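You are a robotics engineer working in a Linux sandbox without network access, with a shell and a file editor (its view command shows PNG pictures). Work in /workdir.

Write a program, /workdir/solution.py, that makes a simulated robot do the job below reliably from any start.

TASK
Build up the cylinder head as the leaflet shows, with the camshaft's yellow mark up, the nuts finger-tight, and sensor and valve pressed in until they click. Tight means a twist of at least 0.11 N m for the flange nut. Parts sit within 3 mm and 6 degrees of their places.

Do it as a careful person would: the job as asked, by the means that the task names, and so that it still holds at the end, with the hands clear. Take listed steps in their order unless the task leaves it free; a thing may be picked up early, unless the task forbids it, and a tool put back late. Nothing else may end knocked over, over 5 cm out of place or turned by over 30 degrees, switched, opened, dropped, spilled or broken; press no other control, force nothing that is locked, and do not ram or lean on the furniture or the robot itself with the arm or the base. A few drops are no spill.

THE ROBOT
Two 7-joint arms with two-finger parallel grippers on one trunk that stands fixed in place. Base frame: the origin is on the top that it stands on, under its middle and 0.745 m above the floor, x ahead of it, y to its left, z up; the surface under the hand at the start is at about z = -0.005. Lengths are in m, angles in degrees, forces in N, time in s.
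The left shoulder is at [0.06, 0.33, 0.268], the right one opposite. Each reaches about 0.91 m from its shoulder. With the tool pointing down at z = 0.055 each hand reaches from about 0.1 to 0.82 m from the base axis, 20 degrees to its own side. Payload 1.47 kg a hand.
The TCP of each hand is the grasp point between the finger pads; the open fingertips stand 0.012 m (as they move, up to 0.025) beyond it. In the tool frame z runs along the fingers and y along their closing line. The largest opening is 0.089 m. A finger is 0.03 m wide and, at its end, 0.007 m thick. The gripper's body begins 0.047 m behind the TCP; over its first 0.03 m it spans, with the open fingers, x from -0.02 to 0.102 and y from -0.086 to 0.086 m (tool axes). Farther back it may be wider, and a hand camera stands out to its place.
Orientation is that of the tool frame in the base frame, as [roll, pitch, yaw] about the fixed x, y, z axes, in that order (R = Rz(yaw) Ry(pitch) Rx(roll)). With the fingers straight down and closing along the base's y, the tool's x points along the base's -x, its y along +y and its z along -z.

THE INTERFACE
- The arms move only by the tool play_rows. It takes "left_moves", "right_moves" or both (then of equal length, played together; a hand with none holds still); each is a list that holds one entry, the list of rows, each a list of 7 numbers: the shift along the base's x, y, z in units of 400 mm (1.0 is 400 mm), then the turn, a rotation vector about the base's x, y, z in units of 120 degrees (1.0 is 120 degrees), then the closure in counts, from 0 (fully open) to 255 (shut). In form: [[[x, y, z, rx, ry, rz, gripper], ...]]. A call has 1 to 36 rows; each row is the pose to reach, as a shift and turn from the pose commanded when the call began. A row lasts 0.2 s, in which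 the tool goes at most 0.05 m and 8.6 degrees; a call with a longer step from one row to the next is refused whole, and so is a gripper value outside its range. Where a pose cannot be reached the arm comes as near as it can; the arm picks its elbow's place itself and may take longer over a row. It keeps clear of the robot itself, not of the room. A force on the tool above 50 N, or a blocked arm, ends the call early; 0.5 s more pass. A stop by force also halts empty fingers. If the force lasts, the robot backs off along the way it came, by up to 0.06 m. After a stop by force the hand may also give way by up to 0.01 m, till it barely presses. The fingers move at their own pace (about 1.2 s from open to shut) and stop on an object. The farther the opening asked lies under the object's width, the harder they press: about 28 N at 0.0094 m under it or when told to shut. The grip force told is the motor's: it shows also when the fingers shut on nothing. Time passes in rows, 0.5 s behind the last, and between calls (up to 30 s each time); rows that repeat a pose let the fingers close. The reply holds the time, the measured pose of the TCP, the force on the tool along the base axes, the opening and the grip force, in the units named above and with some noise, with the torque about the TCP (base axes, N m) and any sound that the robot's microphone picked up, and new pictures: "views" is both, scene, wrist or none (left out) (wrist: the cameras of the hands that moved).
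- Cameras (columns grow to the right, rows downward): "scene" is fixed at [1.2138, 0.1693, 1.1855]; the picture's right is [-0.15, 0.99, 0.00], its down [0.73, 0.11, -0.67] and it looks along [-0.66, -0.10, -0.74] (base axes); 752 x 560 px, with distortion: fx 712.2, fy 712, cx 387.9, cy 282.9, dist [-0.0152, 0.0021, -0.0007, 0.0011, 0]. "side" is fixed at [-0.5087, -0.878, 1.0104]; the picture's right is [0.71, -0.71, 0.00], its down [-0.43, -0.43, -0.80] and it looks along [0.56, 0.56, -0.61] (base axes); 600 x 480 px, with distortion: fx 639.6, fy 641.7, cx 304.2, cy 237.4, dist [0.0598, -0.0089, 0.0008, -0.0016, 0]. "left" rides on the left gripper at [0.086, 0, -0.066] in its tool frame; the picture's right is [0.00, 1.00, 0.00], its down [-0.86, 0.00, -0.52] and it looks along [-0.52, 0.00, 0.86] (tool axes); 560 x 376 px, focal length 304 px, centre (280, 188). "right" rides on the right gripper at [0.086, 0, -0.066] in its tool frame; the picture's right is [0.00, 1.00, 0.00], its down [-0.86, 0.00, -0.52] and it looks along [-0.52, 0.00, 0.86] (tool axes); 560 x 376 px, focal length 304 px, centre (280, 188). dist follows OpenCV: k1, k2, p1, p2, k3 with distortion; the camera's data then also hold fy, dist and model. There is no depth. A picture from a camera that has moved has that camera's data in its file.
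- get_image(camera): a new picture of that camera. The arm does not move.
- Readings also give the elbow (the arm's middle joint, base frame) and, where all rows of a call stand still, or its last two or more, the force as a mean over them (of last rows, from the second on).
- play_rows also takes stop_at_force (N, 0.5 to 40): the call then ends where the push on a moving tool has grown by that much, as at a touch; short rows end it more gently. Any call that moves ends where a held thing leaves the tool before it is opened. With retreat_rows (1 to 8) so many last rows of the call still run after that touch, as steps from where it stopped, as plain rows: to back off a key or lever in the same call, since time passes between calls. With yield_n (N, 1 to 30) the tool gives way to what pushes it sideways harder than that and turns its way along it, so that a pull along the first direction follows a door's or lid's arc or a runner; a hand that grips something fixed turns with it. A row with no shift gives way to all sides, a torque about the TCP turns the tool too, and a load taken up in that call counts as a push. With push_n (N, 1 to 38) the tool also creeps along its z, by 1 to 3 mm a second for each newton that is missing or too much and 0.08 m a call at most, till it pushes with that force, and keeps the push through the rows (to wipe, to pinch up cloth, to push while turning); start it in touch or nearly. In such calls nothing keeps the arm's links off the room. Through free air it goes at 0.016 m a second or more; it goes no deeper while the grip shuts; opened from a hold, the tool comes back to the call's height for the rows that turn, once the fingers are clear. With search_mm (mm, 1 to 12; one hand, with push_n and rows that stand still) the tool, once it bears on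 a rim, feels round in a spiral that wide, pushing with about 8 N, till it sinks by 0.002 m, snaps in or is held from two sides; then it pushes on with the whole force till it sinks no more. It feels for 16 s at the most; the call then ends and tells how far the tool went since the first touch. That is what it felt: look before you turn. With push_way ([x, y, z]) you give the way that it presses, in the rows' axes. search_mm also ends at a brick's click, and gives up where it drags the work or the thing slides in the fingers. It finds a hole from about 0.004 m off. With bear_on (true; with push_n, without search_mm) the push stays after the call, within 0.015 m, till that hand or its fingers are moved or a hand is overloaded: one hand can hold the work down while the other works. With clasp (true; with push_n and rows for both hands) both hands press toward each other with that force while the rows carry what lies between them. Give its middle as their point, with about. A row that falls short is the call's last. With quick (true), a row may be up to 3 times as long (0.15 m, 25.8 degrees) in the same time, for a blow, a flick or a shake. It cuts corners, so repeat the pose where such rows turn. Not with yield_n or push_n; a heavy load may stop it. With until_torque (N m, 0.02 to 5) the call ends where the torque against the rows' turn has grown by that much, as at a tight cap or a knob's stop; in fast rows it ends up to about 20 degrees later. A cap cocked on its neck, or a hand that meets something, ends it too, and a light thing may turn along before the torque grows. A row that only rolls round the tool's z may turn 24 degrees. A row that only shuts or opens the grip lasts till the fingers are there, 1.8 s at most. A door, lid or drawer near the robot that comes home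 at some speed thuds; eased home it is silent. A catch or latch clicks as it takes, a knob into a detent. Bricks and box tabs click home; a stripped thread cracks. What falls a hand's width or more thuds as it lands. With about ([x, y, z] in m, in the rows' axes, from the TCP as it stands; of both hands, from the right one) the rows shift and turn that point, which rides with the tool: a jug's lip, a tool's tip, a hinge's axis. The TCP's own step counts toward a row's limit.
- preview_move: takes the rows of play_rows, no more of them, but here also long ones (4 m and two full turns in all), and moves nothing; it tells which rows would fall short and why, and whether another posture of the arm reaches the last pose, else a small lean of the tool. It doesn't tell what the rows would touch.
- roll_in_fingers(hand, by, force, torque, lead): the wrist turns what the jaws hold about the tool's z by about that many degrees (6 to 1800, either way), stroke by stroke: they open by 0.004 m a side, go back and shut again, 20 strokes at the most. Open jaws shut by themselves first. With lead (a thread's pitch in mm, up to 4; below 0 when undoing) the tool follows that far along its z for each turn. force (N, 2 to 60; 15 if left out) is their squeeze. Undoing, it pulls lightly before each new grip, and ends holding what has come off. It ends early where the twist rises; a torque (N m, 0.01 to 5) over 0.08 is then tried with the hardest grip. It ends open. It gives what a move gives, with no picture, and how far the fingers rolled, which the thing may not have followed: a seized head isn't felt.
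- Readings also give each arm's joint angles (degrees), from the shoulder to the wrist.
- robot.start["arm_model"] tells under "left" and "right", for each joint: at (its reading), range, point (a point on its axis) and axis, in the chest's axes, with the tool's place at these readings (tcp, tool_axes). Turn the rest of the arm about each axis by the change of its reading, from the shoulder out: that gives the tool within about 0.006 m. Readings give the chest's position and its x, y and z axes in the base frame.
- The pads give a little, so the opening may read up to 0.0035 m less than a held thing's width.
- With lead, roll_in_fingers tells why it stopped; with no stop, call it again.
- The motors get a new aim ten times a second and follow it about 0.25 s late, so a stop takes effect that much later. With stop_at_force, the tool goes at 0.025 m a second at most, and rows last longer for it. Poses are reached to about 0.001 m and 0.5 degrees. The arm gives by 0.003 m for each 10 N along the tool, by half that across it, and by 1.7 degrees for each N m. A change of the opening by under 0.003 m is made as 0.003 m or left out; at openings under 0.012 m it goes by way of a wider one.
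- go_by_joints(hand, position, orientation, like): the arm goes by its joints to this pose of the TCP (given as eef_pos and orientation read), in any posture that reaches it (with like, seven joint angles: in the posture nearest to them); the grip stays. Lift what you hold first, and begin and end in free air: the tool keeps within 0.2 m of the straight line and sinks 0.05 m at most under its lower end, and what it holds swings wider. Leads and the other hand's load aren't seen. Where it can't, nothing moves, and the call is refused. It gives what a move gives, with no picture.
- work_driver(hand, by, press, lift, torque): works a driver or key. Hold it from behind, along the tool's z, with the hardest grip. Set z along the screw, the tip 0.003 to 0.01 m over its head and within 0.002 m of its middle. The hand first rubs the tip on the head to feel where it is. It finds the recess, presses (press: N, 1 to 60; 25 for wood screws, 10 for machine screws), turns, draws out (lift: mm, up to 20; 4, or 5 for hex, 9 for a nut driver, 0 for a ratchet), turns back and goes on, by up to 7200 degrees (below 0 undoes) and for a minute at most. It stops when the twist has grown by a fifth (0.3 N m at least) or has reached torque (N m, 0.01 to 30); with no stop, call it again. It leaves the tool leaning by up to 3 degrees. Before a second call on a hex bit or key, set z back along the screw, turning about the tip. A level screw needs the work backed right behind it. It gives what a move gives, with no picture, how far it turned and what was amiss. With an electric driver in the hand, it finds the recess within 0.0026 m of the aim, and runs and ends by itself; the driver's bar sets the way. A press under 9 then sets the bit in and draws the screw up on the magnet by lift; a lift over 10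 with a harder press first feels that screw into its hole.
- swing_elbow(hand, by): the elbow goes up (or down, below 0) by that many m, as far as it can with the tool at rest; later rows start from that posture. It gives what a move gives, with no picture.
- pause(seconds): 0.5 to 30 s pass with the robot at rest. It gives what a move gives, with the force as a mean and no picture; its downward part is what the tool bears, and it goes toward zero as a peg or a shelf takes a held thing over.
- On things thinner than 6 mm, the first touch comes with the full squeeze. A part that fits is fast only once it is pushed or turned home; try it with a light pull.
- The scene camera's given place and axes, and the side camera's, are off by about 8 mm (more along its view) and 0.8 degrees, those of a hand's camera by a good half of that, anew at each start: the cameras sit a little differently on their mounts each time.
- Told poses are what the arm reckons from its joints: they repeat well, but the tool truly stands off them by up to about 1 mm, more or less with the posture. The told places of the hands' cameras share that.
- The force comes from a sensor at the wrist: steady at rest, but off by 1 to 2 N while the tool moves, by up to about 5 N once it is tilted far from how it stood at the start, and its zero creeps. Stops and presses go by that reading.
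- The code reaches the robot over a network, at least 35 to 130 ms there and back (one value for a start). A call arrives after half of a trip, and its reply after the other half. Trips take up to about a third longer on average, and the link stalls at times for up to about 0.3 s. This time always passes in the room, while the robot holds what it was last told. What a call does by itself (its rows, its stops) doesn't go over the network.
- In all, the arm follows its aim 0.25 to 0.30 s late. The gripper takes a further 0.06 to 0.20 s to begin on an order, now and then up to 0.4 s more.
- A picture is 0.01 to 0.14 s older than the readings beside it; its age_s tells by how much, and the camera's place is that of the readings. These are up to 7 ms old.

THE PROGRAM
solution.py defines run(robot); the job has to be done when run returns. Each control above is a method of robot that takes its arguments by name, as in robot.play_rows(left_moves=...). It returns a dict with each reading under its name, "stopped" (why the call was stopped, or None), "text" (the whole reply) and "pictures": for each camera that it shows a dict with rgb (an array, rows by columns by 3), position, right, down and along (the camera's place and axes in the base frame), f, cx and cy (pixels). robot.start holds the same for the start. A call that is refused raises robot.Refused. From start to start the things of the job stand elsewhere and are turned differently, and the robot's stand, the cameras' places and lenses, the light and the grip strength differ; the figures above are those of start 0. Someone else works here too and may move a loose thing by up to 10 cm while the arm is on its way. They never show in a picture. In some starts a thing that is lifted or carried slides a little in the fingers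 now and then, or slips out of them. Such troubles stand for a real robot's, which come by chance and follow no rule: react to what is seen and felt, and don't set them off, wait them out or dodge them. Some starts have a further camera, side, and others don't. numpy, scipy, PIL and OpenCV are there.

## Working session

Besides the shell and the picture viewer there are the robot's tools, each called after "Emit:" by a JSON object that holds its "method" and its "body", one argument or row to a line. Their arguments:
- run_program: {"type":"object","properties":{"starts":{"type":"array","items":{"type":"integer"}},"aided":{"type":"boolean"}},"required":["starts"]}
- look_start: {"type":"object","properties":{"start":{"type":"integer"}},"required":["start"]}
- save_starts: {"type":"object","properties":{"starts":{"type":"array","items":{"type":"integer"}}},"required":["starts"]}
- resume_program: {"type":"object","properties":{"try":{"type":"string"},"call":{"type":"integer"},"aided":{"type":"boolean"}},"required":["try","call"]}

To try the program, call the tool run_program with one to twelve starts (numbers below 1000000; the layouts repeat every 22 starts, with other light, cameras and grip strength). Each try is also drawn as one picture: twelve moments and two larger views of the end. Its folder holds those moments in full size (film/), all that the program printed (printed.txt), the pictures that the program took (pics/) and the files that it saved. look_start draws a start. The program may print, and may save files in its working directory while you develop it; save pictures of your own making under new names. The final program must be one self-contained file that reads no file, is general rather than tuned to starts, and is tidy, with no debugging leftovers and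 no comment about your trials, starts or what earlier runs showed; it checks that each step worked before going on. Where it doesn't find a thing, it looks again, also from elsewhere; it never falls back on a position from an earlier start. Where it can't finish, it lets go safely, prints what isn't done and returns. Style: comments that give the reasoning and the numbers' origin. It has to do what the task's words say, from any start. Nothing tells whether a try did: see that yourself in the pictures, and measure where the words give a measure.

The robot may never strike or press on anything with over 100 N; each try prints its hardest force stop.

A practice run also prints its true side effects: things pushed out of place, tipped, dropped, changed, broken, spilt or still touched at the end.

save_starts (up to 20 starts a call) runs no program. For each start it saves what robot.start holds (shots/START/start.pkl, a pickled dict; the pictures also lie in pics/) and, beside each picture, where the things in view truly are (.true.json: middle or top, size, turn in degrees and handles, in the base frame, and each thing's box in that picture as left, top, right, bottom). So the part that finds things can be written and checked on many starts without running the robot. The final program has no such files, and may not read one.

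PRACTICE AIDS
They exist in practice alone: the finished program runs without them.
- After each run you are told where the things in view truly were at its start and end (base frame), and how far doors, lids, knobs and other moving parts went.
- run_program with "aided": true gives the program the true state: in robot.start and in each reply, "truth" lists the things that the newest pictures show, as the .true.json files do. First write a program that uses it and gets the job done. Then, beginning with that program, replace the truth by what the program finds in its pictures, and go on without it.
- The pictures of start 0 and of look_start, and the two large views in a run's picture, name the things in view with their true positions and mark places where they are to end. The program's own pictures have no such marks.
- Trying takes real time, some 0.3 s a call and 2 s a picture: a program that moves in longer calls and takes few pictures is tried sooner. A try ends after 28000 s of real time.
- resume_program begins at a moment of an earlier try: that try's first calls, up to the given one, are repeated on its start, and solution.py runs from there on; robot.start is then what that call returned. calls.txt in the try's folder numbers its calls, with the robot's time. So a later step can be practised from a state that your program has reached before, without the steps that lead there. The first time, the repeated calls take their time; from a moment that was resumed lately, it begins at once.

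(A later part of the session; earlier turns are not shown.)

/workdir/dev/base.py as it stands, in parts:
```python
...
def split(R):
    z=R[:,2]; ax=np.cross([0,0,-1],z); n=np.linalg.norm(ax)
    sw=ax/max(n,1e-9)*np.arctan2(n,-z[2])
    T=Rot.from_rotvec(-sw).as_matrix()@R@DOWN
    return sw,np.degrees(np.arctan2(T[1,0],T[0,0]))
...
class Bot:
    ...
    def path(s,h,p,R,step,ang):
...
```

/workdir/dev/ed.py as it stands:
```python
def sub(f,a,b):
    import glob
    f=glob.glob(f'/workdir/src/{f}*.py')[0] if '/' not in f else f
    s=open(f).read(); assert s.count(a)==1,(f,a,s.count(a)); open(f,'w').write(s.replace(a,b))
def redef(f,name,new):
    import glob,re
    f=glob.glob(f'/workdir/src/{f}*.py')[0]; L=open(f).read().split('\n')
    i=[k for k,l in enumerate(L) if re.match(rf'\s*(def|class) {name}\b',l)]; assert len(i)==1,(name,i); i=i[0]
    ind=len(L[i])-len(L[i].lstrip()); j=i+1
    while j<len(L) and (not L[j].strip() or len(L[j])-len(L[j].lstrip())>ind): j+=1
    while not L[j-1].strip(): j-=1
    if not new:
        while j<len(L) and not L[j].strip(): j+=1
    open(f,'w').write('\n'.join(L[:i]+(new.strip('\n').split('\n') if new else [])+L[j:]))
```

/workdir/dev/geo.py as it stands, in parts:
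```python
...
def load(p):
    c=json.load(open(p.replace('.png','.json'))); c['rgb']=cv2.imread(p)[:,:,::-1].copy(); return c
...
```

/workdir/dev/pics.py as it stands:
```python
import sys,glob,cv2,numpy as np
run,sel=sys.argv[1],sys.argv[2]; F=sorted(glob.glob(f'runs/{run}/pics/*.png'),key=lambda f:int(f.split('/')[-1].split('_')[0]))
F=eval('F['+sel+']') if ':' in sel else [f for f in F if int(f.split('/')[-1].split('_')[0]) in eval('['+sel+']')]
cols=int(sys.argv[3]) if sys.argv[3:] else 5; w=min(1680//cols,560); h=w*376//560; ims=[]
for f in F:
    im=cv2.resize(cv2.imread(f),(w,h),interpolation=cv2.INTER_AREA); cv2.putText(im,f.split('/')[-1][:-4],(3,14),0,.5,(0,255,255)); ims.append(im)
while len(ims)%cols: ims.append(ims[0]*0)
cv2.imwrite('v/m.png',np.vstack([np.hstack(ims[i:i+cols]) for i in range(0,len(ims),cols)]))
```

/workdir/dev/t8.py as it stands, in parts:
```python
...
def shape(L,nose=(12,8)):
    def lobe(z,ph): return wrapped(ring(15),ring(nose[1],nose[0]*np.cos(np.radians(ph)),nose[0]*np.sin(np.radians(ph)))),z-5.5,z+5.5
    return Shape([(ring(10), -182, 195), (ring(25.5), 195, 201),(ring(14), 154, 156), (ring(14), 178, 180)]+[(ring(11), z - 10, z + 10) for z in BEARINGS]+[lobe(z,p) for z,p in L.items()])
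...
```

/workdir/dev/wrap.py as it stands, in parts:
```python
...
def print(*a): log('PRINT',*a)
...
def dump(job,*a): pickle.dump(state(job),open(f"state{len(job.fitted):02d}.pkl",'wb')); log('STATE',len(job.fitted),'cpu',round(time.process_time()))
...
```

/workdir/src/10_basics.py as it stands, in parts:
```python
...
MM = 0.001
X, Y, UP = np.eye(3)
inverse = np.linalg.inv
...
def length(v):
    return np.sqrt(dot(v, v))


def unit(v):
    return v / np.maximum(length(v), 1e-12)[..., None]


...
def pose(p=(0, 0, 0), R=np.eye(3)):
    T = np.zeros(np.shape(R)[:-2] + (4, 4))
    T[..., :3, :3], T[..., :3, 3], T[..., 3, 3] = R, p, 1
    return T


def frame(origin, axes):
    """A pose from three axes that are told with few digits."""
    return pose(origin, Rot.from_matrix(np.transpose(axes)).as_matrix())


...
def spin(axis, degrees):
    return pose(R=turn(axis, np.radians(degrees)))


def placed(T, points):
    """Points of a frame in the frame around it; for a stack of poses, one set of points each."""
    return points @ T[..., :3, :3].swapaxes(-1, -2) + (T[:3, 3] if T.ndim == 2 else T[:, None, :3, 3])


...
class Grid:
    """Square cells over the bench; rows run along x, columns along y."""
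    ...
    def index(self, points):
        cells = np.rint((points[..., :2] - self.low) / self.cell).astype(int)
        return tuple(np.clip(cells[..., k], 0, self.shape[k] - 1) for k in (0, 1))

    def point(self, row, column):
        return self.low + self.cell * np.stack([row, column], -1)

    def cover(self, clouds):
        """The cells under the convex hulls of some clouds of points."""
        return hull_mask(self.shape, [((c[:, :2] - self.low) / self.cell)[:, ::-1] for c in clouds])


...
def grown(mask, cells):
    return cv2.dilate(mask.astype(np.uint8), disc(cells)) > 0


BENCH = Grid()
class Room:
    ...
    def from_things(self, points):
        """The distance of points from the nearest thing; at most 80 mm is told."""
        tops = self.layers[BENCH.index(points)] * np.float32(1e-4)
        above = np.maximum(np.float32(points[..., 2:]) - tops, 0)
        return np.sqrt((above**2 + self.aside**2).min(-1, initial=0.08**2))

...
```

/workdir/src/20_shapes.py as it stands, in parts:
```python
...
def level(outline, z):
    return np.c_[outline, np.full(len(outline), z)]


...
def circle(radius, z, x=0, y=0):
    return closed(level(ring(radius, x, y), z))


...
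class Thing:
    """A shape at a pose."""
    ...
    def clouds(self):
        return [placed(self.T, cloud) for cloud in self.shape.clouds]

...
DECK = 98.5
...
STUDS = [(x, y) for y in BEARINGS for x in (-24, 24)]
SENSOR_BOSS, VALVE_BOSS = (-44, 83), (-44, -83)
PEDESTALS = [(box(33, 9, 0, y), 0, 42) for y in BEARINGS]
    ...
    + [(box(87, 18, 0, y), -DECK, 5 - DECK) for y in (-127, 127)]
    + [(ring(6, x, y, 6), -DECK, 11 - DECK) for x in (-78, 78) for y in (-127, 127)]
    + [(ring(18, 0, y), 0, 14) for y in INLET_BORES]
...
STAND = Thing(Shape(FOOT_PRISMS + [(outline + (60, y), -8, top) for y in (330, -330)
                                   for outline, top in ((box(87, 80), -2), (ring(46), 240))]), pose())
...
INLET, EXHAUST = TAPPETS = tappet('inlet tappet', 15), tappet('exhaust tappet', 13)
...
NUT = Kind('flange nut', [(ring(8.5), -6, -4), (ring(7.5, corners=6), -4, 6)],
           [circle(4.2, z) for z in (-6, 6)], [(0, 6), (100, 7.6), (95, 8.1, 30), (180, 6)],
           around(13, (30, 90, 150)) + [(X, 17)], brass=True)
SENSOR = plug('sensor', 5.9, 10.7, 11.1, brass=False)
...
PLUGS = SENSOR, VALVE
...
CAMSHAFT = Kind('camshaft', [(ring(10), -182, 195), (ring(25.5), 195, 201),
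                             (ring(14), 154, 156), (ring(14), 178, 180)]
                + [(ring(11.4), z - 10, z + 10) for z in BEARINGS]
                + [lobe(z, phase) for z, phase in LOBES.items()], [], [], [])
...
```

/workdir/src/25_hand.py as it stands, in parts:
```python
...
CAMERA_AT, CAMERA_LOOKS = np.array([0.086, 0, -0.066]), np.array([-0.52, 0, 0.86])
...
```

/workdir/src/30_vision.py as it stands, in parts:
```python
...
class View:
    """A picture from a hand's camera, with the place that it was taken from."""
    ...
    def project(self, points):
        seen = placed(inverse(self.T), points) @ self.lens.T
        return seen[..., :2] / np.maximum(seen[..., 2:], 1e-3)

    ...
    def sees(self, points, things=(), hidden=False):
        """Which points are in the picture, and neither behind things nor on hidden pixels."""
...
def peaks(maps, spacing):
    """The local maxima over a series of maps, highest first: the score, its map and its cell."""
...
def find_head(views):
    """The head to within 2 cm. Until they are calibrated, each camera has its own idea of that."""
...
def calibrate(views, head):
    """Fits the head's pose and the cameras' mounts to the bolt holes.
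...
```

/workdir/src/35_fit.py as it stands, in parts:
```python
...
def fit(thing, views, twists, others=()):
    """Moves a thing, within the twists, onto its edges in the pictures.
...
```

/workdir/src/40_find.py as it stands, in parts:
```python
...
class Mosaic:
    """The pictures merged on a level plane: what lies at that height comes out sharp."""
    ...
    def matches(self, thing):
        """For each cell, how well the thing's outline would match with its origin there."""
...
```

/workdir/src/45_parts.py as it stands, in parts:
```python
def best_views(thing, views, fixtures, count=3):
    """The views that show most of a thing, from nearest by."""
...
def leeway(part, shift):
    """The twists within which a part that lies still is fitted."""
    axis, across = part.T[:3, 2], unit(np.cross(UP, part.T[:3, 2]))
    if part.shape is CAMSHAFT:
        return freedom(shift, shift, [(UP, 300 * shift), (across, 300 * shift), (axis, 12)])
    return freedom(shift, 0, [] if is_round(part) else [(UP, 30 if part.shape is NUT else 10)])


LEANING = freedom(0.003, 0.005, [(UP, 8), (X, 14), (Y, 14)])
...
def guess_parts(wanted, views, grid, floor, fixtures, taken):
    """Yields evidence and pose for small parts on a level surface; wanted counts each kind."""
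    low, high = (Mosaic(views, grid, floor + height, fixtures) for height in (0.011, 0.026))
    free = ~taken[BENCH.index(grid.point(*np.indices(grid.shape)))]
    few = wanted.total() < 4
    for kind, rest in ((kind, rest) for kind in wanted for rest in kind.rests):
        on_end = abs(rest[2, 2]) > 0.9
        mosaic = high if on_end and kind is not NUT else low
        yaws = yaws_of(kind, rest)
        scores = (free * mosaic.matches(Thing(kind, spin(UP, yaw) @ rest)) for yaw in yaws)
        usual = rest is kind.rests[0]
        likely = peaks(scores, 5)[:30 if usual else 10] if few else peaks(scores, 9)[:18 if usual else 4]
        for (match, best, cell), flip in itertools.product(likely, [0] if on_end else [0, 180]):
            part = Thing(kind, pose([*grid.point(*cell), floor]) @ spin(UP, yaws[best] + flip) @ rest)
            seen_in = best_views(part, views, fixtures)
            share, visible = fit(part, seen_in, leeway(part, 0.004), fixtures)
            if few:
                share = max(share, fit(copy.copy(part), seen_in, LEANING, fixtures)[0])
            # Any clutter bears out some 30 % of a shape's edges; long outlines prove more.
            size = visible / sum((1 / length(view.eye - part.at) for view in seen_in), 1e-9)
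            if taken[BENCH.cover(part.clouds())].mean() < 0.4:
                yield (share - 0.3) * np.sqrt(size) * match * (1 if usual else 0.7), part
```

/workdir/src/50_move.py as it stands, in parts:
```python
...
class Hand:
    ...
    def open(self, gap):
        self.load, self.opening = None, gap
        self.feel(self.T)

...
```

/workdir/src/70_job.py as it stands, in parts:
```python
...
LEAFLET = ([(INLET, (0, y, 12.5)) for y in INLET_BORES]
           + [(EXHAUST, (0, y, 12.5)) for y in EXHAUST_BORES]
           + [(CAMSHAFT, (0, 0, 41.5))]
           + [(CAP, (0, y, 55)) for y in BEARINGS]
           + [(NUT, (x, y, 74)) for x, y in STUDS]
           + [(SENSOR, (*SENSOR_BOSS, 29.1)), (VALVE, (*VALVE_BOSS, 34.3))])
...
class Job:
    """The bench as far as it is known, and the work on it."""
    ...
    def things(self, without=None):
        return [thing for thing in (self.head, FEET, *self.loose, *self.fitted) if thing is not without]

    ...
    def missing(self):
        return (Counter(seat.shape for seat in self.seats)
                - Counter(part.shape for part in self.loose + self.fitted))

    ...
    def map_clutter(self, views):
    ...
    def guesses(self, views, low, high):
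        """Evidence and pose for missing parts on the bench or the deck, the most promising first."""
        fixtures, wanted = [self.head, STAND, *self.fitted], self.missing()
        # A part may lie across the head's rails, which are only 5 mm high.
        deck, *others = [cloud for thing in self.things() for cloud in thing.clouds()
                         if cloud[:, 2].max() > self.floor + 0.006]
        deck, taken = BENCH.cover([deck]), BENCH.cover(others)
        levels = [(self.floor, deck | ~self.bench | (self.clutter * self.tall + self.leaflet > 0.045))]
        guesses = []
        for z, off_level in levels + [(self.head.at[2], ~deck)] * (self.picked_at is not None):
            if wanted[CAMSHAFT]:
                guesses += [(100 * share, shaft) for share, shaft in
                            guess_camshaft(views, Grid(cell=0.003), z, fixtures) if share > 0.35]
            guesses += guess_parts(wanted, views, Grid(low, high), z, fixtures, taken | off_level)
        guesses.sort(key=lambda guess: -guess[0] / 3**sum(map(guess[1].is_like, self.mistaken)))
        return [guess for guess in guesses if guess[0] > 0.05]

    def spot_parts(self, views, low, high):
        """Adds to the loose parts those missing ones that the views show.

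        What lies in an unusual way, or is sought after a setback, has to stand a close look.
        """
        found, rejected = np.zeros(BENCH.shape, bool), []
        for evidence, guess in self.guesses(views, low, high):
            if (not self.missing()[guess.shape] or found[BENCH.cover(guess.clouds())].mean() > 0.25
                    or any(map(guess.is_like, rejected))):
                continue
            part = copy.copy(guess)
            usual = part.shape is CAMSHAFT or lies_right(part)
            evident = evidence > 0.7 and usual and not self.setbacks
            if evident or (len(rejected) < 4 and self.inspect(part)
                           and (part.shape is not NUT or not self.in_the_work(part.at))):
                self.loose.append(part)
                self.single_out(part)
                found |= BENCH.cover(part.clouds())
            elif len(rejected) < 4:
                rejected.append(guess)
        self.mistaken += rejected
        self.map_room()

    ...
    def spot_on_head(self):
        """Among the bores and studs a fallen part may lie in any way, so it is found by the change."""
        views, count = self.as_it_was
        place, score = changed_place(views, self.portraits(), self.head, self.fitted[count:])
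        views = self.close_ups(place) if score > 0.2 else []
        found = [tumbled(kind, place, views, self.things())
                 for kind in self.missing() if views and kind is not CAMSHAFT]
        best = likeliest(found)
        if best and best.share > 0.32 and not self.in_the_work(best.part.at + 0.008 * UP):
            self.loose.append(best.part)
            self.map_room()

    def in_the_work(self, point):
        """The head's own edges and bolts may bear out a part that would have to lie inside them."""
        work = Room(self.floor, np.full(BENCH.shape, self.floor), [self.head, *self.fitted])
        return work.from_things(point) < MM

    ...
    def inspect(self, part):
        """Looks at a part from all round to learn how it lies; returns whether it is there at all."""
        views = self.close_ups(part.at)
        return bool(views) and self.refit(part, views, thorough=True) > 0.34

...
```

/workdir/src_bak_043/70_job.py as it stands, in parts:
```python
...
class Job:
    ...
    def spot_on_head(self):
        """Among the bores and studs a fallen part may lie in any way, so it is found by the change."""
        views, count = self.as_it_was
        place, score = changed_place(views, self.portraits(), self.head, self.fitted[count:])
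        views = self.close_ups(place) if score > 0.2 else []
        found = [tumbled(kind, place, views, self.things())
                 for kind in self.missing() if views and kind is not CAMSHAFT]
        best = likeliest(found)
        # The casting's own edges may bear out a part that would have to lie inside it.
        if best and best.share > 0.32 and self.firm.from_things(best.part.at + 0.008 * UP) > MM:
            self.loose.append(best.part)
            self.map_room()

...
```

View /workdir/v/m.png

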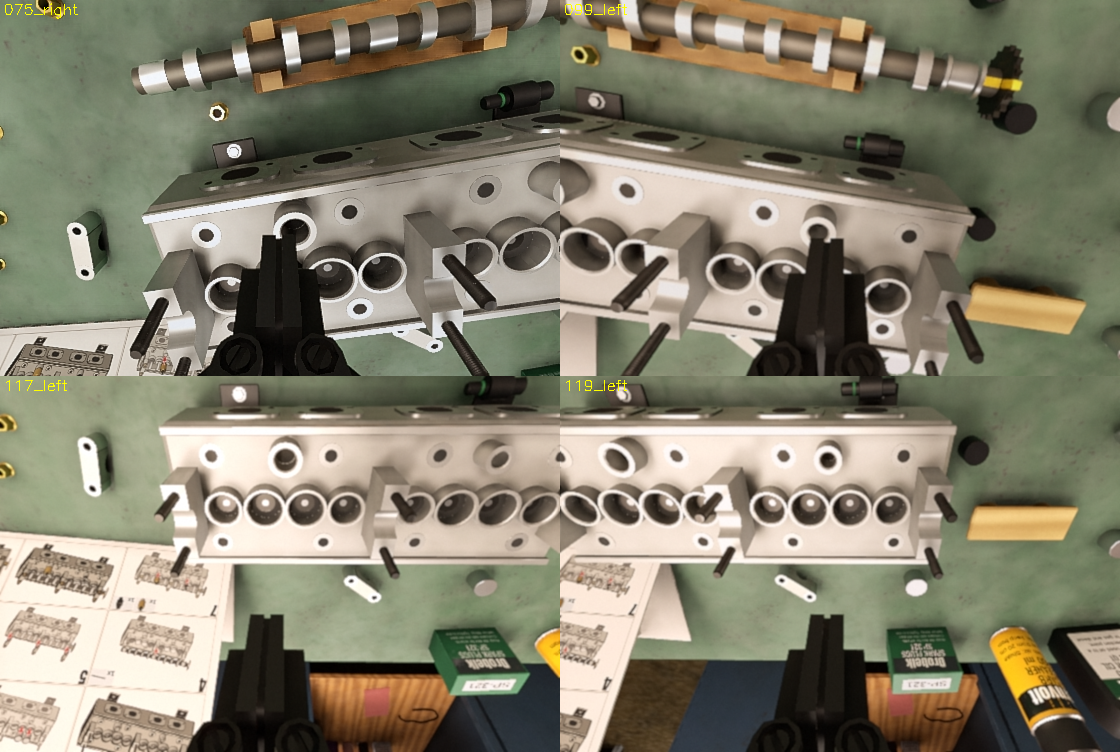

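```bash
cd /workdir; cat > dev/replay.py <<'E'
# offline use of a clean run's pictures
import sys,glob,json,time,pickle,os; ARGS=sys.argv[1:]
exec(''.join(open(f).read() for f in sorted(glob.glob('/workdir/src/[0-9]*.py'))))
class R0:
    start=pickle.load(open(sorted(glob.glob('/workdir/shots/*/start.pkl'))[0],'rb')); Refused=KeyError
CAMT=frame(CAMERA_AT,[(0,1,0),unit(np.array([-.857,0,-.515])),unit(np.array([-.515,0,.857]))])
def pics(run):
    F=[(int(os.path.basename(f).split('_')[0]),f) for f in glob.glob(f'/workdir/runs/{run}/pics/*.png')]
    return [(n,f) for n,f in sorted(F) if n]
def view_of(job,f,gap=0):
    c=json.load(open(f[:-4]+'.json')); c['rgb']=cv2.imread(f)[:,:,::-1]
    T=frame(c['position'],[c[k] for k in('right','down','along')])@inverse(CAMT)
    v=View(c,job.hands['right' in f].camera,T,gap); v.n=int(os.path.basename(f).split('_')[0]); v.tool=T; return v
def views_of(job,run,a,b): return [view_of(job,f) for n,f in pics(run) if a<=n<=b]
def begin(run):
    job=Job(R0()); P=pics(run); k=next(i for i,(n,f) in enumerate(P) if json.load(open(f[:-4]+'.json'))['position'][2]<.4)
    V=[view_of(job,f) for n,f in P[:k+12]]; head=job.head=find_head(V[:k]); calibrate(V[:k],head); calibrate(V,head)
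    job.seats=[Thing(kind,head.T@pose(np.multiply(place,MM))@(spin(UP,180)@spin(X,90) if kind is CAMSHAFT else pose())) for kind,place in LEAFLET]
    job.map_clutter(V); return job,V
def mm(v): return (np.asarray(v)*1000).round(1).tolist()
E
cat > /tmp/t53.py <<'E'
exec(open('dev/replay.py').read())
run='044_start138'; job,V=begin(run); print('head',mm(job.head.at),time.process_time())
job.fitted=job.seats[:18]; job.picked_at=pose(); V=views_of(job,run,1750,1841); job.map_clutter(V)
G=job.guesses(V,(.2,-.05),(.4,.15))
for e,g in G[:5]: print(round(e,2),g.shape.name,mm(g.at))
i,j=BENCH.index(np.array([.301,.065,0])); S=np.s_[i-10:i+11:2,j-16:j+17:2]
print((job.clutter[S]*1000).astype(int)); print(job.tall[S].mean(),job.bench[S].mean(),job.leaflet[S].max())
for yaw in (0,180):
  for dz in (0,.005):
    p=Thing(SENSOR,pose([.3012,.065,job.floor+dz])@spin(UP,yaw+3)@SENSOR.rests[0]); fx=[job.head,STAND,*job.fitted]; s=best_views(p,V,fx)
    print(yaw,dz,[v.n for v in s],fit(p,s,leeway(p,.004),fx),fit(p,s,LEANING,fx),mm(p.at))
E
timeout 100 python /tmp/t53.py; python dev/pics.py 044_start143 -20: 5
```

```text
head [388.4, -51.8, 98.1] 12.406828927
0.87 sensor [301.5, 66.4, 10.3]
[[ 0  0  0  0  0  0  0  0  0  0  0  0  0  0  0  0  0]
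 [ 0  0  0  0  0  0  0  0  0  0  0  0  0  0  0  0  0]
 [ 0  0  0  0  0  0 16 22 22 28 22 22 16 10  0  0  0]
 [ 0  0  0  0  0  0  0  0  0  0  0  0  0  0  0  0  0]
 [ 0  0 10 10  0  0  0  0  0  0  0  0  0  0  0  0  0]
 [ 0 28 28 28  0  0  0  0  0  0  0  0  0  0  0  0  0]
 [ 0 22 22 22  0  0  0  0  0  0  0  0  0  0  0  0  0]
 [ 0  0 16 16  0  0  0  0  0  0  0  0  0  0  0  0  0]
 [ 0  0  0  0  0  0  0  0  0  0  0  0  0  0  0  0  0]
 [ 0  0  0  0  0  0  0  0  0  0  0  0  0  0  0  0  0]
 [ 0  0  0  0  0  0  0  0  0  0  0  0  0  0  0  0  0]]
0.0 1.0 0.0
0 0 [1820, 1801, 1835] (np.float64(0.2558351300956017), np.float64(884.2432526040376)) (np.float64(0.3053941288101861), np.float64(894.0265231115136)) [301.0, 63.9, 10.6]
0 0.005 [1820, 1801, 1758] (np.float64(0.3405540075989072), np.float64(905.7324607964858)) (np.float64(0.34284336435658247), np.float64(905.7324607964858)) [301.1, 62.8, 14.9]
180 0 [1820, 1801, 1835] (np.float64(0.38734032741754887), np.float64(926.8223427203351)) (np.float64(0.5882159326492041), np.float64(945.020141890526)) [300.5, 65.8, 15.7]
180 0.005 [1820, 1801, 1758] (np.float64(0.5001104466473416), np.float64(919.0333847591667)) (np.float64(0.5001104466473416), np.float64(919.0333847591667)) [300.6, 66.0, 15.3]
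```

View /workdir/v/m.png

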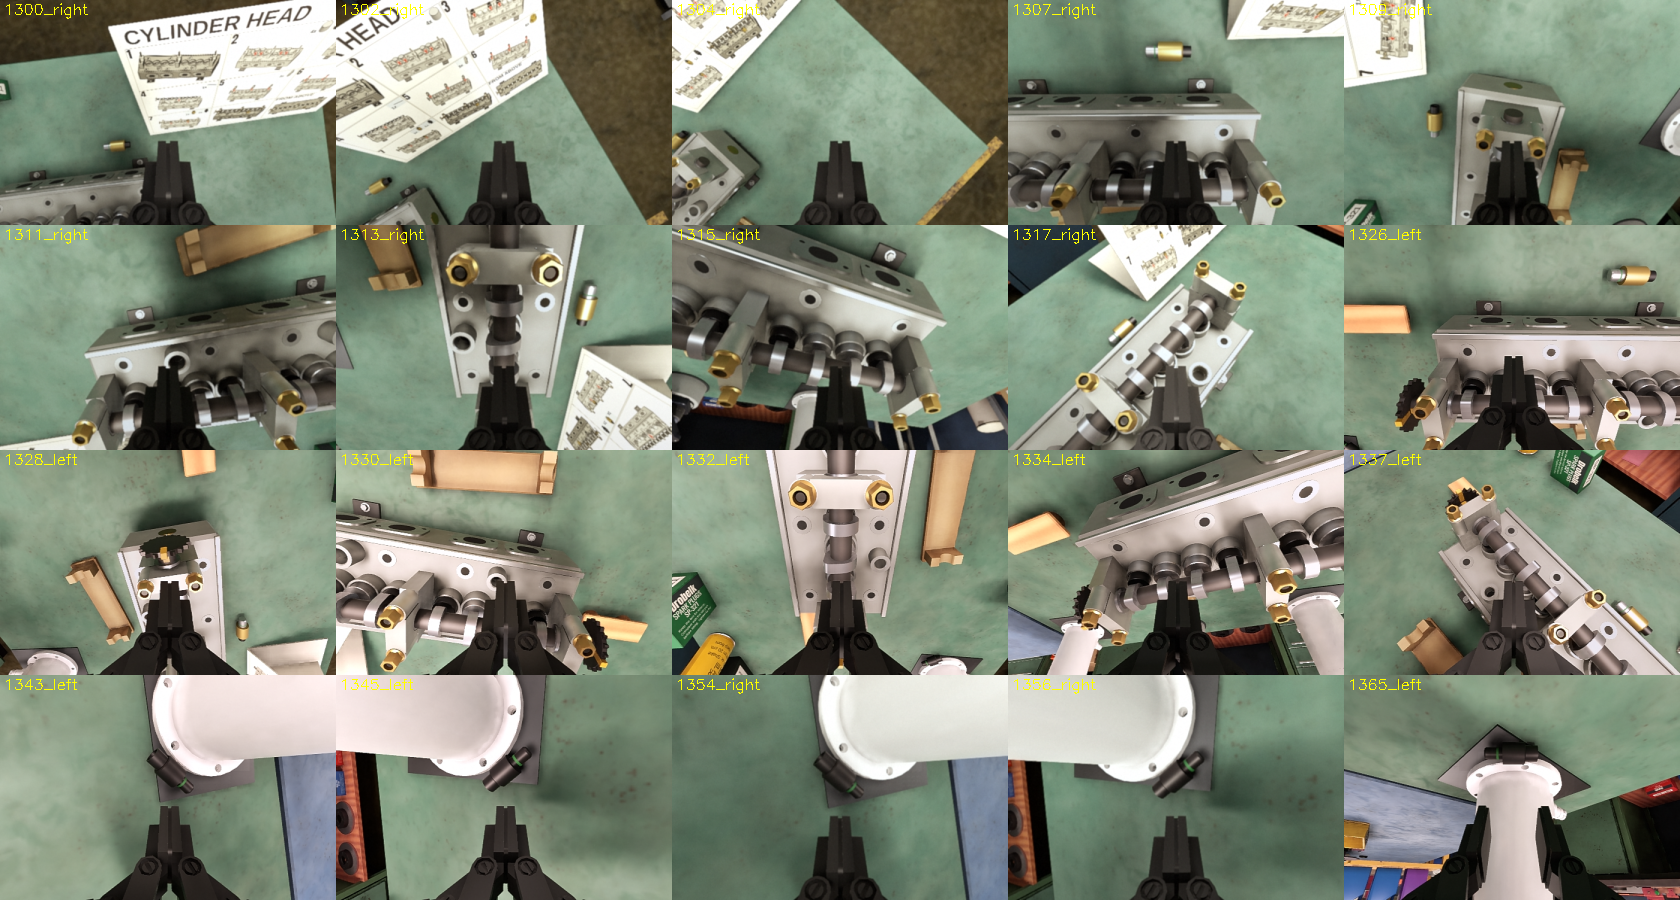

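```bash
cd /workdir; cat > /tmp/t53.py <<'E'
exec(open('dev/replay.py').read())
run='044_start138'; job,V=begin(run)
job.fitted=job.seats[:18]; job.picked_at=pose(); V=views_of(job,run,1750,1827); job.map_clutter(V)
G=job.guesses(V,(-0.04, -0.74), (0.78, 0.96))
for e,g in G[:6]: print(round(e,2),g.shape.name,mm(g.at))
fx=[job.head,STAND,*job.fitted]; grid=Grid((-0.04, -0.74), (0.78, 0.96)); m=Mosaic(V,grid,job.floor+.011,fx); yaws=range(0,360,15)
sc=[m.matches(Thing(SENSOR,spin(UP,y)@SENSOR.rests[0])) for y in yaws]
for k,(match,best,cell) in enumerate(peaks(iter(sc),5)[:400]):
    if length(np.array(grid.point(*cell))-[.301,.065])<.02: print('peak',k,match,yaws[best],mm(grid.point(*cell)))
for yaw in (180,):
  for dz in (0,.005):
    p=Thing(SENSOR,pose([.3012,.065,job.floor+dz])@spin(UP,yaw+3)@SENSOR.rests[0]); s=best_views(p,V,fx)
    print(yaw,dz,[v.n for v in s],fit(p,s,leeway(p,.004),fx),fit(p,s,LEANING,fx),mm(p.at))
E
timeout 100 python /tmp/t53.py; grep -n "class Mosaic" -A62 src/40_find.py; python dev/pics.py 044_start138 1727,1729,1731,1733,1835,1837,1839,1841 4
```

```text
0.77 valve [313.8, 357.9, 13.0]
0.59 sensor [301.6, 66.4, 10.3]
0.48 valve [314.4, 357.4, 13.0]
0.12 sensor [318.5, -191.3, 10.3]
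0.07 sensor [-8.6, -331.4, 28.7]
peak 15 0.34790337 180 [304.0, 68.0]
180 0 [1820, 1801, 1784] (np.float64(0.42563125735730795), np.float64(886.0697783506394)) (np.float64(0.5359368308702103), np.float64(902.1972198353226)) [300.6, 66.4, 14.7]
180 0.005 [1820, 1801, 1758] (np.float64(0.5001104466473416), np.float64(919.0333847591667)) (np.float64(0.5001104466473416), np.float64(919.0333847591667)) [300.6, 66.0, 15.3]
102:class Mosaic:
103-    """The pictures merged on a level plane: what lies at that height comes out sharp."""
104-
105-    def __init__(self, views, grid, z, fixtures):
106-        self.grid = grid
107-        total = np.zeros(grid.shape + (4,), np.float32)
108-        x, y = (np.float32(low + grid.cell * np.arange(n)) for low, n in zip(grid.low, grid.shape))
109-        for view in views:
110-            flat = view.flatten(np.dstack([balanced(view), np.float32(~view.fingers)]), grid, z)
111-            # Views from straight above count most: they show the least of the things' sides.
112-            aside = (x[:, None] - float(view.eye[0]))**2 + (y - float(view.eye[1]))**2
113-            weight = flat[..., 3] * cv2.blur(flat[..., 3], (15, 15))**6 / (0.02 + aside)**2
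114-            flat[..., 3] = 1
115-            total += flat * (weight * ~view.shadow(fixtures, grid, z))[..., None]
116-        self.colour = total[..., :3] / np.maximum(total[..., 3:], 1e-3)
117-        bench, self.warm = tints(self.colour)
118-        self.solid = (1 - bench) * (total[..., 3] > 1)
119-        self.edges = edge_field(self.colour * np.float32([1, 0.5, 1]), 0.08)
120-
121-    def matches(self, thing):
122-        """For each cell, how well the thing's outline would match with its origin there."""
123-        reach = self.grid.cell * np.ceil(length(thing.shape.corners).max() / self.grid.cell + 3)
124-        fine = Grid([-reach - self.grid.cell / 3] * 2, [reach + self.grid.cell * 2 / 3] * 2,
125-                    self.grid.cell / 3)
126-        inside = cv2.resize(np.float32(fine.cover(thing.clouds())), None, fx=1 / 3, fy=1 / 3,
127-                            interpolation=cv2.INTER_AREA)
128-        outline = edge_field(inside[..., None], 0.5)
129-        edges = sum(cv2.filter2D(a, -1, b) for a, b in zip(self.edges, outline))
130-        tint = 0.5 + 0.5 * self.warm if thing.shape.brass else 1 - self.warm
131-        filled = cv2.filter2D(self.solid * tint, -1, inside / inside.sum())
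132-        return np.float32(edges / np.hypot(*outline).sum() * filled)
133-
134-
135-def edge_field(image, soft):
136-    """Edge directions as doubled angles, so that it is the same which side is the darker."""
137-    dx, dy = (cv2.Sobel(image, -1, *way).reshape(image.shape) / 8 for way in ((0, 1), (1, 0)))
138-    power = dot(dx, dx) + dot(dy, dy) + soft**2
139-    return (dot(dx, dx) - dot(dy, dy)) / power, 2 * dot(dx, dy) / power
140-
141-
```

View /workdir/v/m.png

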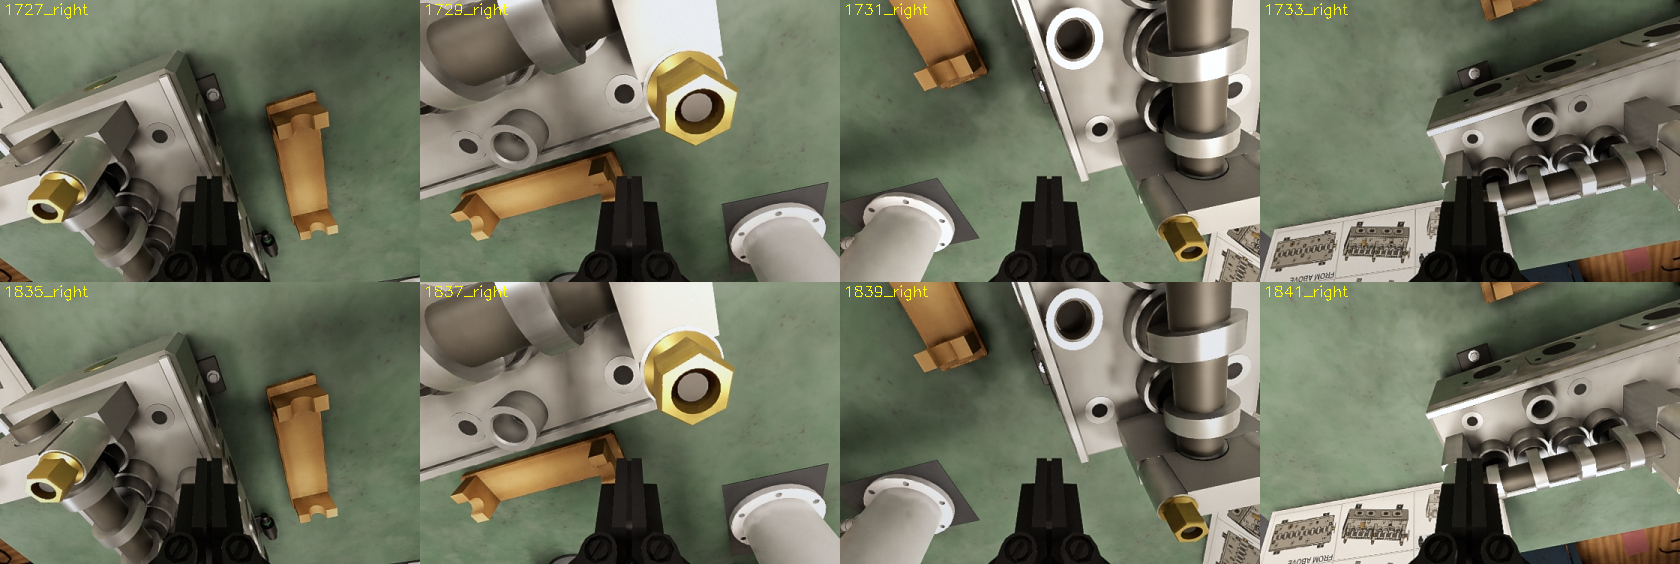

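```bash
cd /workdir; cat > /tmp/t53.py <<'E'
exec(open('dev/replay.py').read())
run='044_start138'; job,V=begin(run)
def insp(p): print('inspect',p.shape.name,mm(p.at)); return False
job.inspect=insp; job.spot_parts(V,(-0.04, -0.74), (0.78, 0.96)); print(job.missing(),[(p.shape.name,mm(p.at)) for p in job.loose if p.shape in PLUGS or length(p.at-[.3,.065,0])<.04],time.process_time())
job.loose=[p for p in job.loose if p.shape in PLUGS]
job.fitted=job.seats[:18]; job.picked_at=pose(); V=views_of(job,run,1750,1827); job.map_clutter(V)
G=job.guesses(V,(-0.04, -0.74), (0.78, 0.96))
for e,g in G[:6]: print(round(e,2),g.shape.name,mm(g.at))
print(time.process_time())
E
timeout 150 python /tmp/t53.py & python - <<'E'
import glob,json,os
P=sorted((int(os.path.basename(f).split('_')[0]),f) for f in glob.glob('/workdir/runs/044_start138/pics/*.json'))
o=[]
for n,f in P:
    c=json.load(open(f)); p=c['position']; a=c['along']
    if n>1050 and p[2]<.275: t=(p[2]-.01)/-a[2]; o.append(f"{n}:{(p[0]+t*a[0])*1e3:.0f},{(p[1]+t*a[1])*1e3:.0f}")
print(' '.join(o))
E
python dev/pics.py 044_start140 -8: 4; wait
```

```text
1142:307,-177 1161:297,65 1171:338,-130 1173:269,-176 1176:299,-252 1184:-12,-367 1186:-21,-336 1260:305,-176 1278:298,66 1288:337,-129 1290:269,-176 1292:299,-251 1366:305,-176 1384:298,65 1395:336,-130 1397:268,-176 1399:299,-252 1472:306,-176 1491:296,66 1501:-12,-364 1503:-20,-335 1513:337,-129 1515:268,-176 1517:299,-251 1591:306,-176 1610:297,65 1620:337,-130 1622:268,-176 1624:299,-252 1698:306,-177 1717:298,66 1727:338,-130 1729:269,-176 1731:299,-252 1805:306,-175 1824:297,66 1835:338,-130 1837:268,-176 1839:299,-252
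inspect sensor [319.1, -191.1, 10.3]
Counter({<__main__.Kind object at 0x7fd571996b10>: 1}) [('valve', [313.8, 357.8, 13.0])] 49.676796477
0.59 sensor [301.6, 66.4, 10.3]
0.07 sensor [-8.6, -331.4, 28.7]
0.12 sensor [318.5, -191.3, 10.3]
80.430952567
```

View /workdir/v/m.png

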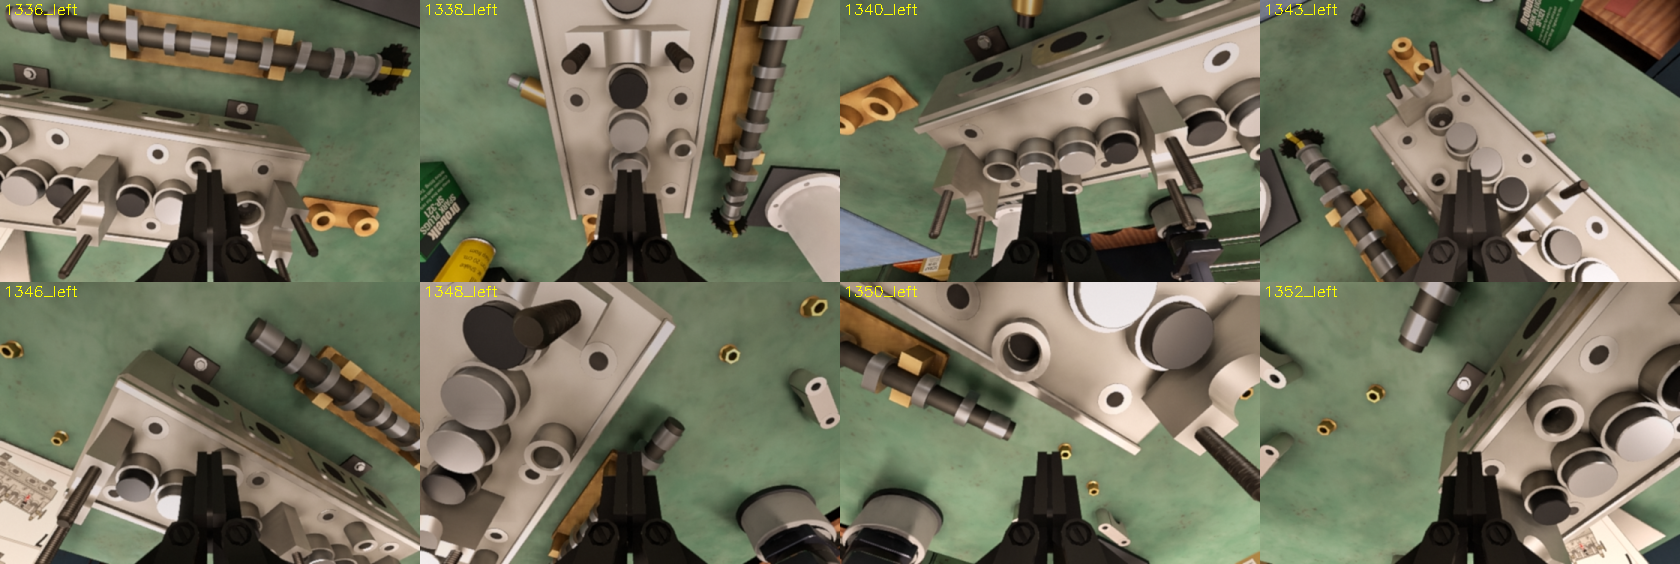

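```bash
cd /workdir; cat > /tmp/t54.py <<'E'
exec(open('dev/replay.py').read())
run='044_start140'; job,V=begin(run); P=np.array([.56,.619,.005]); ims=[]; o=[]
for n,f in pics(run):
    c=json.load(open(f[:-4]+'.json')); p=c['position']; a=c['along']
    if n>400 and p[2]<.275: t=(p[2]-.01)/-a[2]; o.append(f"{n}:{(p[0]+t*a[0])*1e3:.0f},{(p[1]+t*a[1])*1e3:.0f}")
print(' '.join(o)[:1800])
W=views_of(job,run,1255,1343); print([v.n for v in W])
for v in W:
    if v.sees(P[None]).all():
        im=cv2.resize(cv2.getRectSubPix(v.rgb[:,:,::-1].copy(),(140,140),tuple(map(float,v.project(P)))),(280,280),interpolation=cv2.INTER_CUBIC); cv2.circle(im,(140,140),2,(0,0,255),-1); cv2.putText(im,str(v.n),(3,14),0,.5,(0,255,255)); ims.append(im)
cv2.imwrite('v/m.png',np.hstack(ims[:6]))
job.fitted=job.seats[:7]; job.picked_at=pose(); job.map_clutter(W); job.missing=lambda:Counter({EXHAUST:1})
i,j=BENCH.index(P); S=np.s_[i-12:i+13:3,j-18:j+19:3]
print((job.clutter[S]*1000).astype(int)); print(job.tall[S].mean(),job.bench[S].mean())
for e,g in job.guesses(W,(.45,.5),(.7,.75))[:5]: print(round(e,2),g.shape.name,mm(g.at))
E
timeout 100 python /tmp/t54.py
```

```text
410:293,480 422:289,399 424:271,394 427:276,376 429:294,382 435:152,-64 445:158,-43 469:275,348 480:285,393 496:477,266 499:390,312 501:377,204 503:461,199 506:401,210 508:310,258 510:263,166 512:353,119 531:131,249 542:154,229 558:358,-269 560:340,-272 562:342,-290 564:360,-288 570:336,-281 580:356,-277 671:383,-39 673:312,-27 690:359,228 692:290,202 702:-23,-357 704:-26,-344 713:-27,379 716:-28,382 718:-11,364 720:2,386 722:-20,393 727:-24,352 729:-20,365 802:383,-39 804:311,-27 821:358,227 823:291,202 833:-21,-358 835:-24,-345 843:-27,380 846:-27,382 848:-10,364 851:3,385 853:-20,393 858:-23,353 860:-20,366 932:383,-39 934:311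,-26 951:358,228 953:290,203 963:-19,-369 965:-23,-355 975:-25,-386 978:-17,-399 980:7,-389 982:-8,-367 984:-25,-387 989:-22,-358 991:-24,-344 1000:-27,381 1002:-10,364 1004:3,385 1006:-20,393 1073:382,-39 1076:310,-28 1092:357,227 1094:291,202 1103:-16,-404 1105:-26,-391 1108:-18,-404 1110:5,-393 1112:-11,-373 1114:-26,-393 1121:-27,381 1123:-10,364 1125:3,385 1127:-20,393 1194:383,-38 1196:312,-26 1212:358,227 1214:289,203 1224:-17,-394 1226:7,-385 1228:-7,-362 1230:-24,-381 1236:-15,-375 1238:-21,-362 1247:-27,381 1249:-10,364 1251:3,385 1253:-20,393 1320:383,-39 1322:310,-26 1338:358,228 1340:290,202 1346:352,7 1348:273,5 1350:267,-64 1352:336,-69
[1257, 1259, 1261, 1263, 1266, 1268, 1270, 1272, 1274, 1276, 1278, 1280, 1282, 1284, 1286, 1288, 1292, 1294, 1297, 1299, 1301, 1303, 1305, 1307, 1309, 1311, 1314, 1316, 1318, 1320, 1322, 1325, 1332, 1334, 1336, 1338, 1340, 1343]
[[  0   0   0   0   0   0   0   0   0   0   0   0   0]
 [  0   0   0   0   0   0  16   0   0   0   0   0   0]
 [  0   0   0   0   0  40  40  34  22  16   0   0   0]
 [  0   0   0   0  34  46  46  40  28  22   0   0   0]
 [  0   0   0  22  34  40  52  46  34  28  16   0   0]
 [  0   0   0  16  34  40 136 280 280 280 280 256 244]
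 [  0 304 304 304 304 304 304 304 304 292 280 268 244]
 [304 304 304 304 304 304 304 304 304 292 280 268 256]
 [304 304 304 304 304 304 304 304 304 304 292 268 256]]
0.7008547008547008 1.0
```

View /workdir/v/m.png

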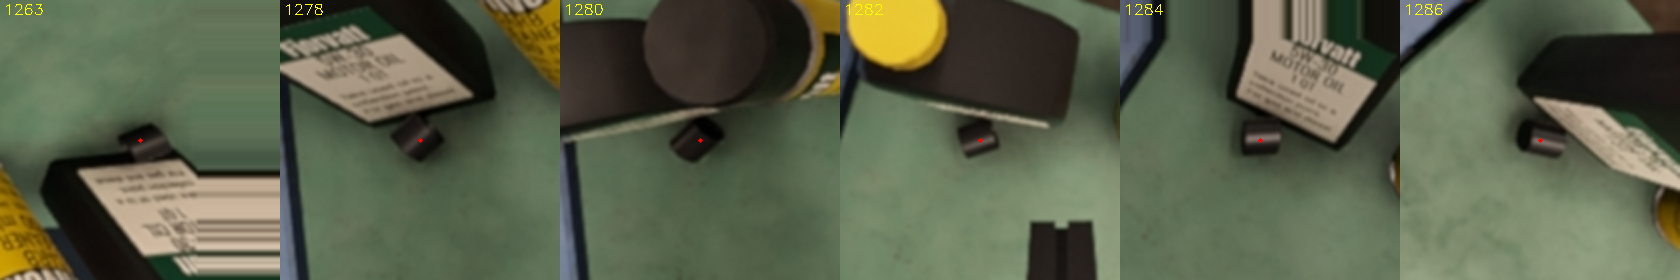

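```bash
cd /workdir; python - <<'E'
exec(open('dev/ed.py').read())
sub('70',"""        # A part may lie across the head's rails, which are only 5 mm high.
        deck, *others = [cloud for thing in self.things() for cloud in thing.clouds()
                         if cloud[:, 2].max() > self.floor + 0.006]
        deck, taken = BENCH.cover([deck]), BENCH.cover(others)
        levels = [(self.floor, deck | ~self.bench | (self.clutter * self.tall + self.leaflet > 0.045))]
""","""        # A part may lie across the head's low rails and their bolts.
        deck, *others = [cloud for thing in self.things() for cloud in thing.clouds()
                         if thing is not self.head or cloud[:, 2].max() > self.floor + 0.02]
        deck, taken = BENCH.cover([deck]), BENCH.cover(others)
        # One that has rolled against a bottle lies up to 20 mm inside the outline drawn round that.
        solid = ~grown(self.clutter * self.tall < 0.045, 10 * (wanted.total() < 4))
        levels = [(self.floor, deck | ~self.bench | solid | (self.leaflet > 0.045))]
""")
sub('70',"""        return [guess for guess in guesses if guess[0] > 0.05]
""","""        return [guess for guess in guesses if guess[0] > 0.05 and not self.is_bolt(guess[1])]

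    def is_bolt(self, part):
        \"\"\"The heads of the bolts in the rails look much like nuts.\"\"\"
        bolts = placed(self.head.T, level(RAIL_BOLTS, -DECK) * MM)
        return part.shape is NUT and length((bolts - part.at)[:, :2]).min() < 0.006
""")
sub('70',"""            if evident or (len(rejected) < 4 and self.inspect(part)
                           and (part.shape is not NUT or not self.in_the_work(part.at))):""",
"""            if evident or (len(rejected) < 4 and self.inspect(part) and not self.is_bolt(part)):""")
sub('70',"""        if best and best.share > 0.32 and not self.in_the_work(best.part.at + 0.008 * UP):
""","""        # The casting's own edges may bear out a part that would have to lie inside it.
        if best and best.share > 0.32 and self.firm.from_things(best.part.at + 0.008 * UP) > MM:
""")
redef('70','in_the_work','')
sub('20',"""SENSOR_BOSS, VALVE_BOSS =""","""RAIL_BOLTS = [(x, y) for x in (-78, 78) for y in (-127, 127)]
SENSOR_BOSS, VALVE_BOSS =""")
sub('20',"""11 - DECK) for x in (-78, 78) for y in (-127, 127)]""","""11 - DECK) for x, y in RAIL_BOLTS]""")
sub('45',"""peaks(scores, 5)[:30 if usual else 10] if few else""","""peaks(scores, 5)[:40] if few else""")
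E
grep -n "def level" -A3 src/10_basics.py
cat > /tmp/t54.py <<'E'
exec(open('dev/replay.py').read())
run,a,b,n,kind={'140':('044_start140',1255,1343,7,EXHAUST),'138':('044_start138',1750,1827,18,SENSOR)}[ARGS[0]]
job,V=begin(run); job.inspect=lambda p:print('inspect',p.shape.name,mm(p.at)); job.spot_parts(V,(-0.04, -0.74), (0.78, 0.96)); print('missing',[k.name for k in job.missing()])
job.loose=[p for p in job.loose if p.shape in [s.shape for s in job.seats[n:]] and p.shape is not kind]
W=views_of(job,run,a,b); job.fitted=job.seats[:n]; job.picked_at=pose(); job.map_clutter(W); t=time.process_time()
for e,g in job.guesses(W,(-0.04, -0.74), (0.78, 0.96))[:7]: print(round(e,2),g.shape.name,mm(g.at),round(g.T[2,2],1))
print(time.process_time()-t); pickle.dump(dict(head=job.head.T,clutter=job.clutter,bench=job.bench,tall=job.tall,leaflet=np.float32(job.leaflet),loose=[(p.shape.name,p.T) for p in job.loose],seats=[(p.shape.name,p.T) for p in job.seats],fitted=list(range(n)),cams=[h.camera.__dict__ for h in job.hands]),open(f'/tmp/st{ARGS[0]}.pkl','wb'))
E
export OMP_NUM_THREADS=1 OPENBLAS_NUM_THREADS=1; timeout 200 python /tmp/t54.py 140 > /tmp/a.txt 2>&1 & timeout 200 python /tmp/t54.py 138; wait; cat /tmp/a.txt
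```

```text
inspect sensor [319.1, -191.1, 10.3]
missing ['sensor']
0.73 sensor [301.6, 66.4, 10.3] 0.0
0.07 sensor [-8.6, -331.4, 28.7] 1.0
0.12 sensor [318.5, -191.3, 10.3] 0.0
39.851027349000006
inspect flange nut [502.7, -345.6, -0.6]
missing ['flange nut']
0.57 exhaust tappet [560.9, 621.5, 6.4] 0.0
0.57 exhaust tappet [560.9, 621.5, 6.4] 0.0
0.38 exhaust tappet [561.4, 620.3, 6.4] 1.0
0.32 exhaust tappet [455.2, -20.4, 6.4] 0.0
0.32 exhaust tappet [455.2, -20.4, 6.4] 0.0
0.29 exhaust tappet [-11.4, -348.3, 6.4] 0.0
0.29 exhaust tappet [-11.4, -348.3, 6.4] 0.0
54.023956915
```

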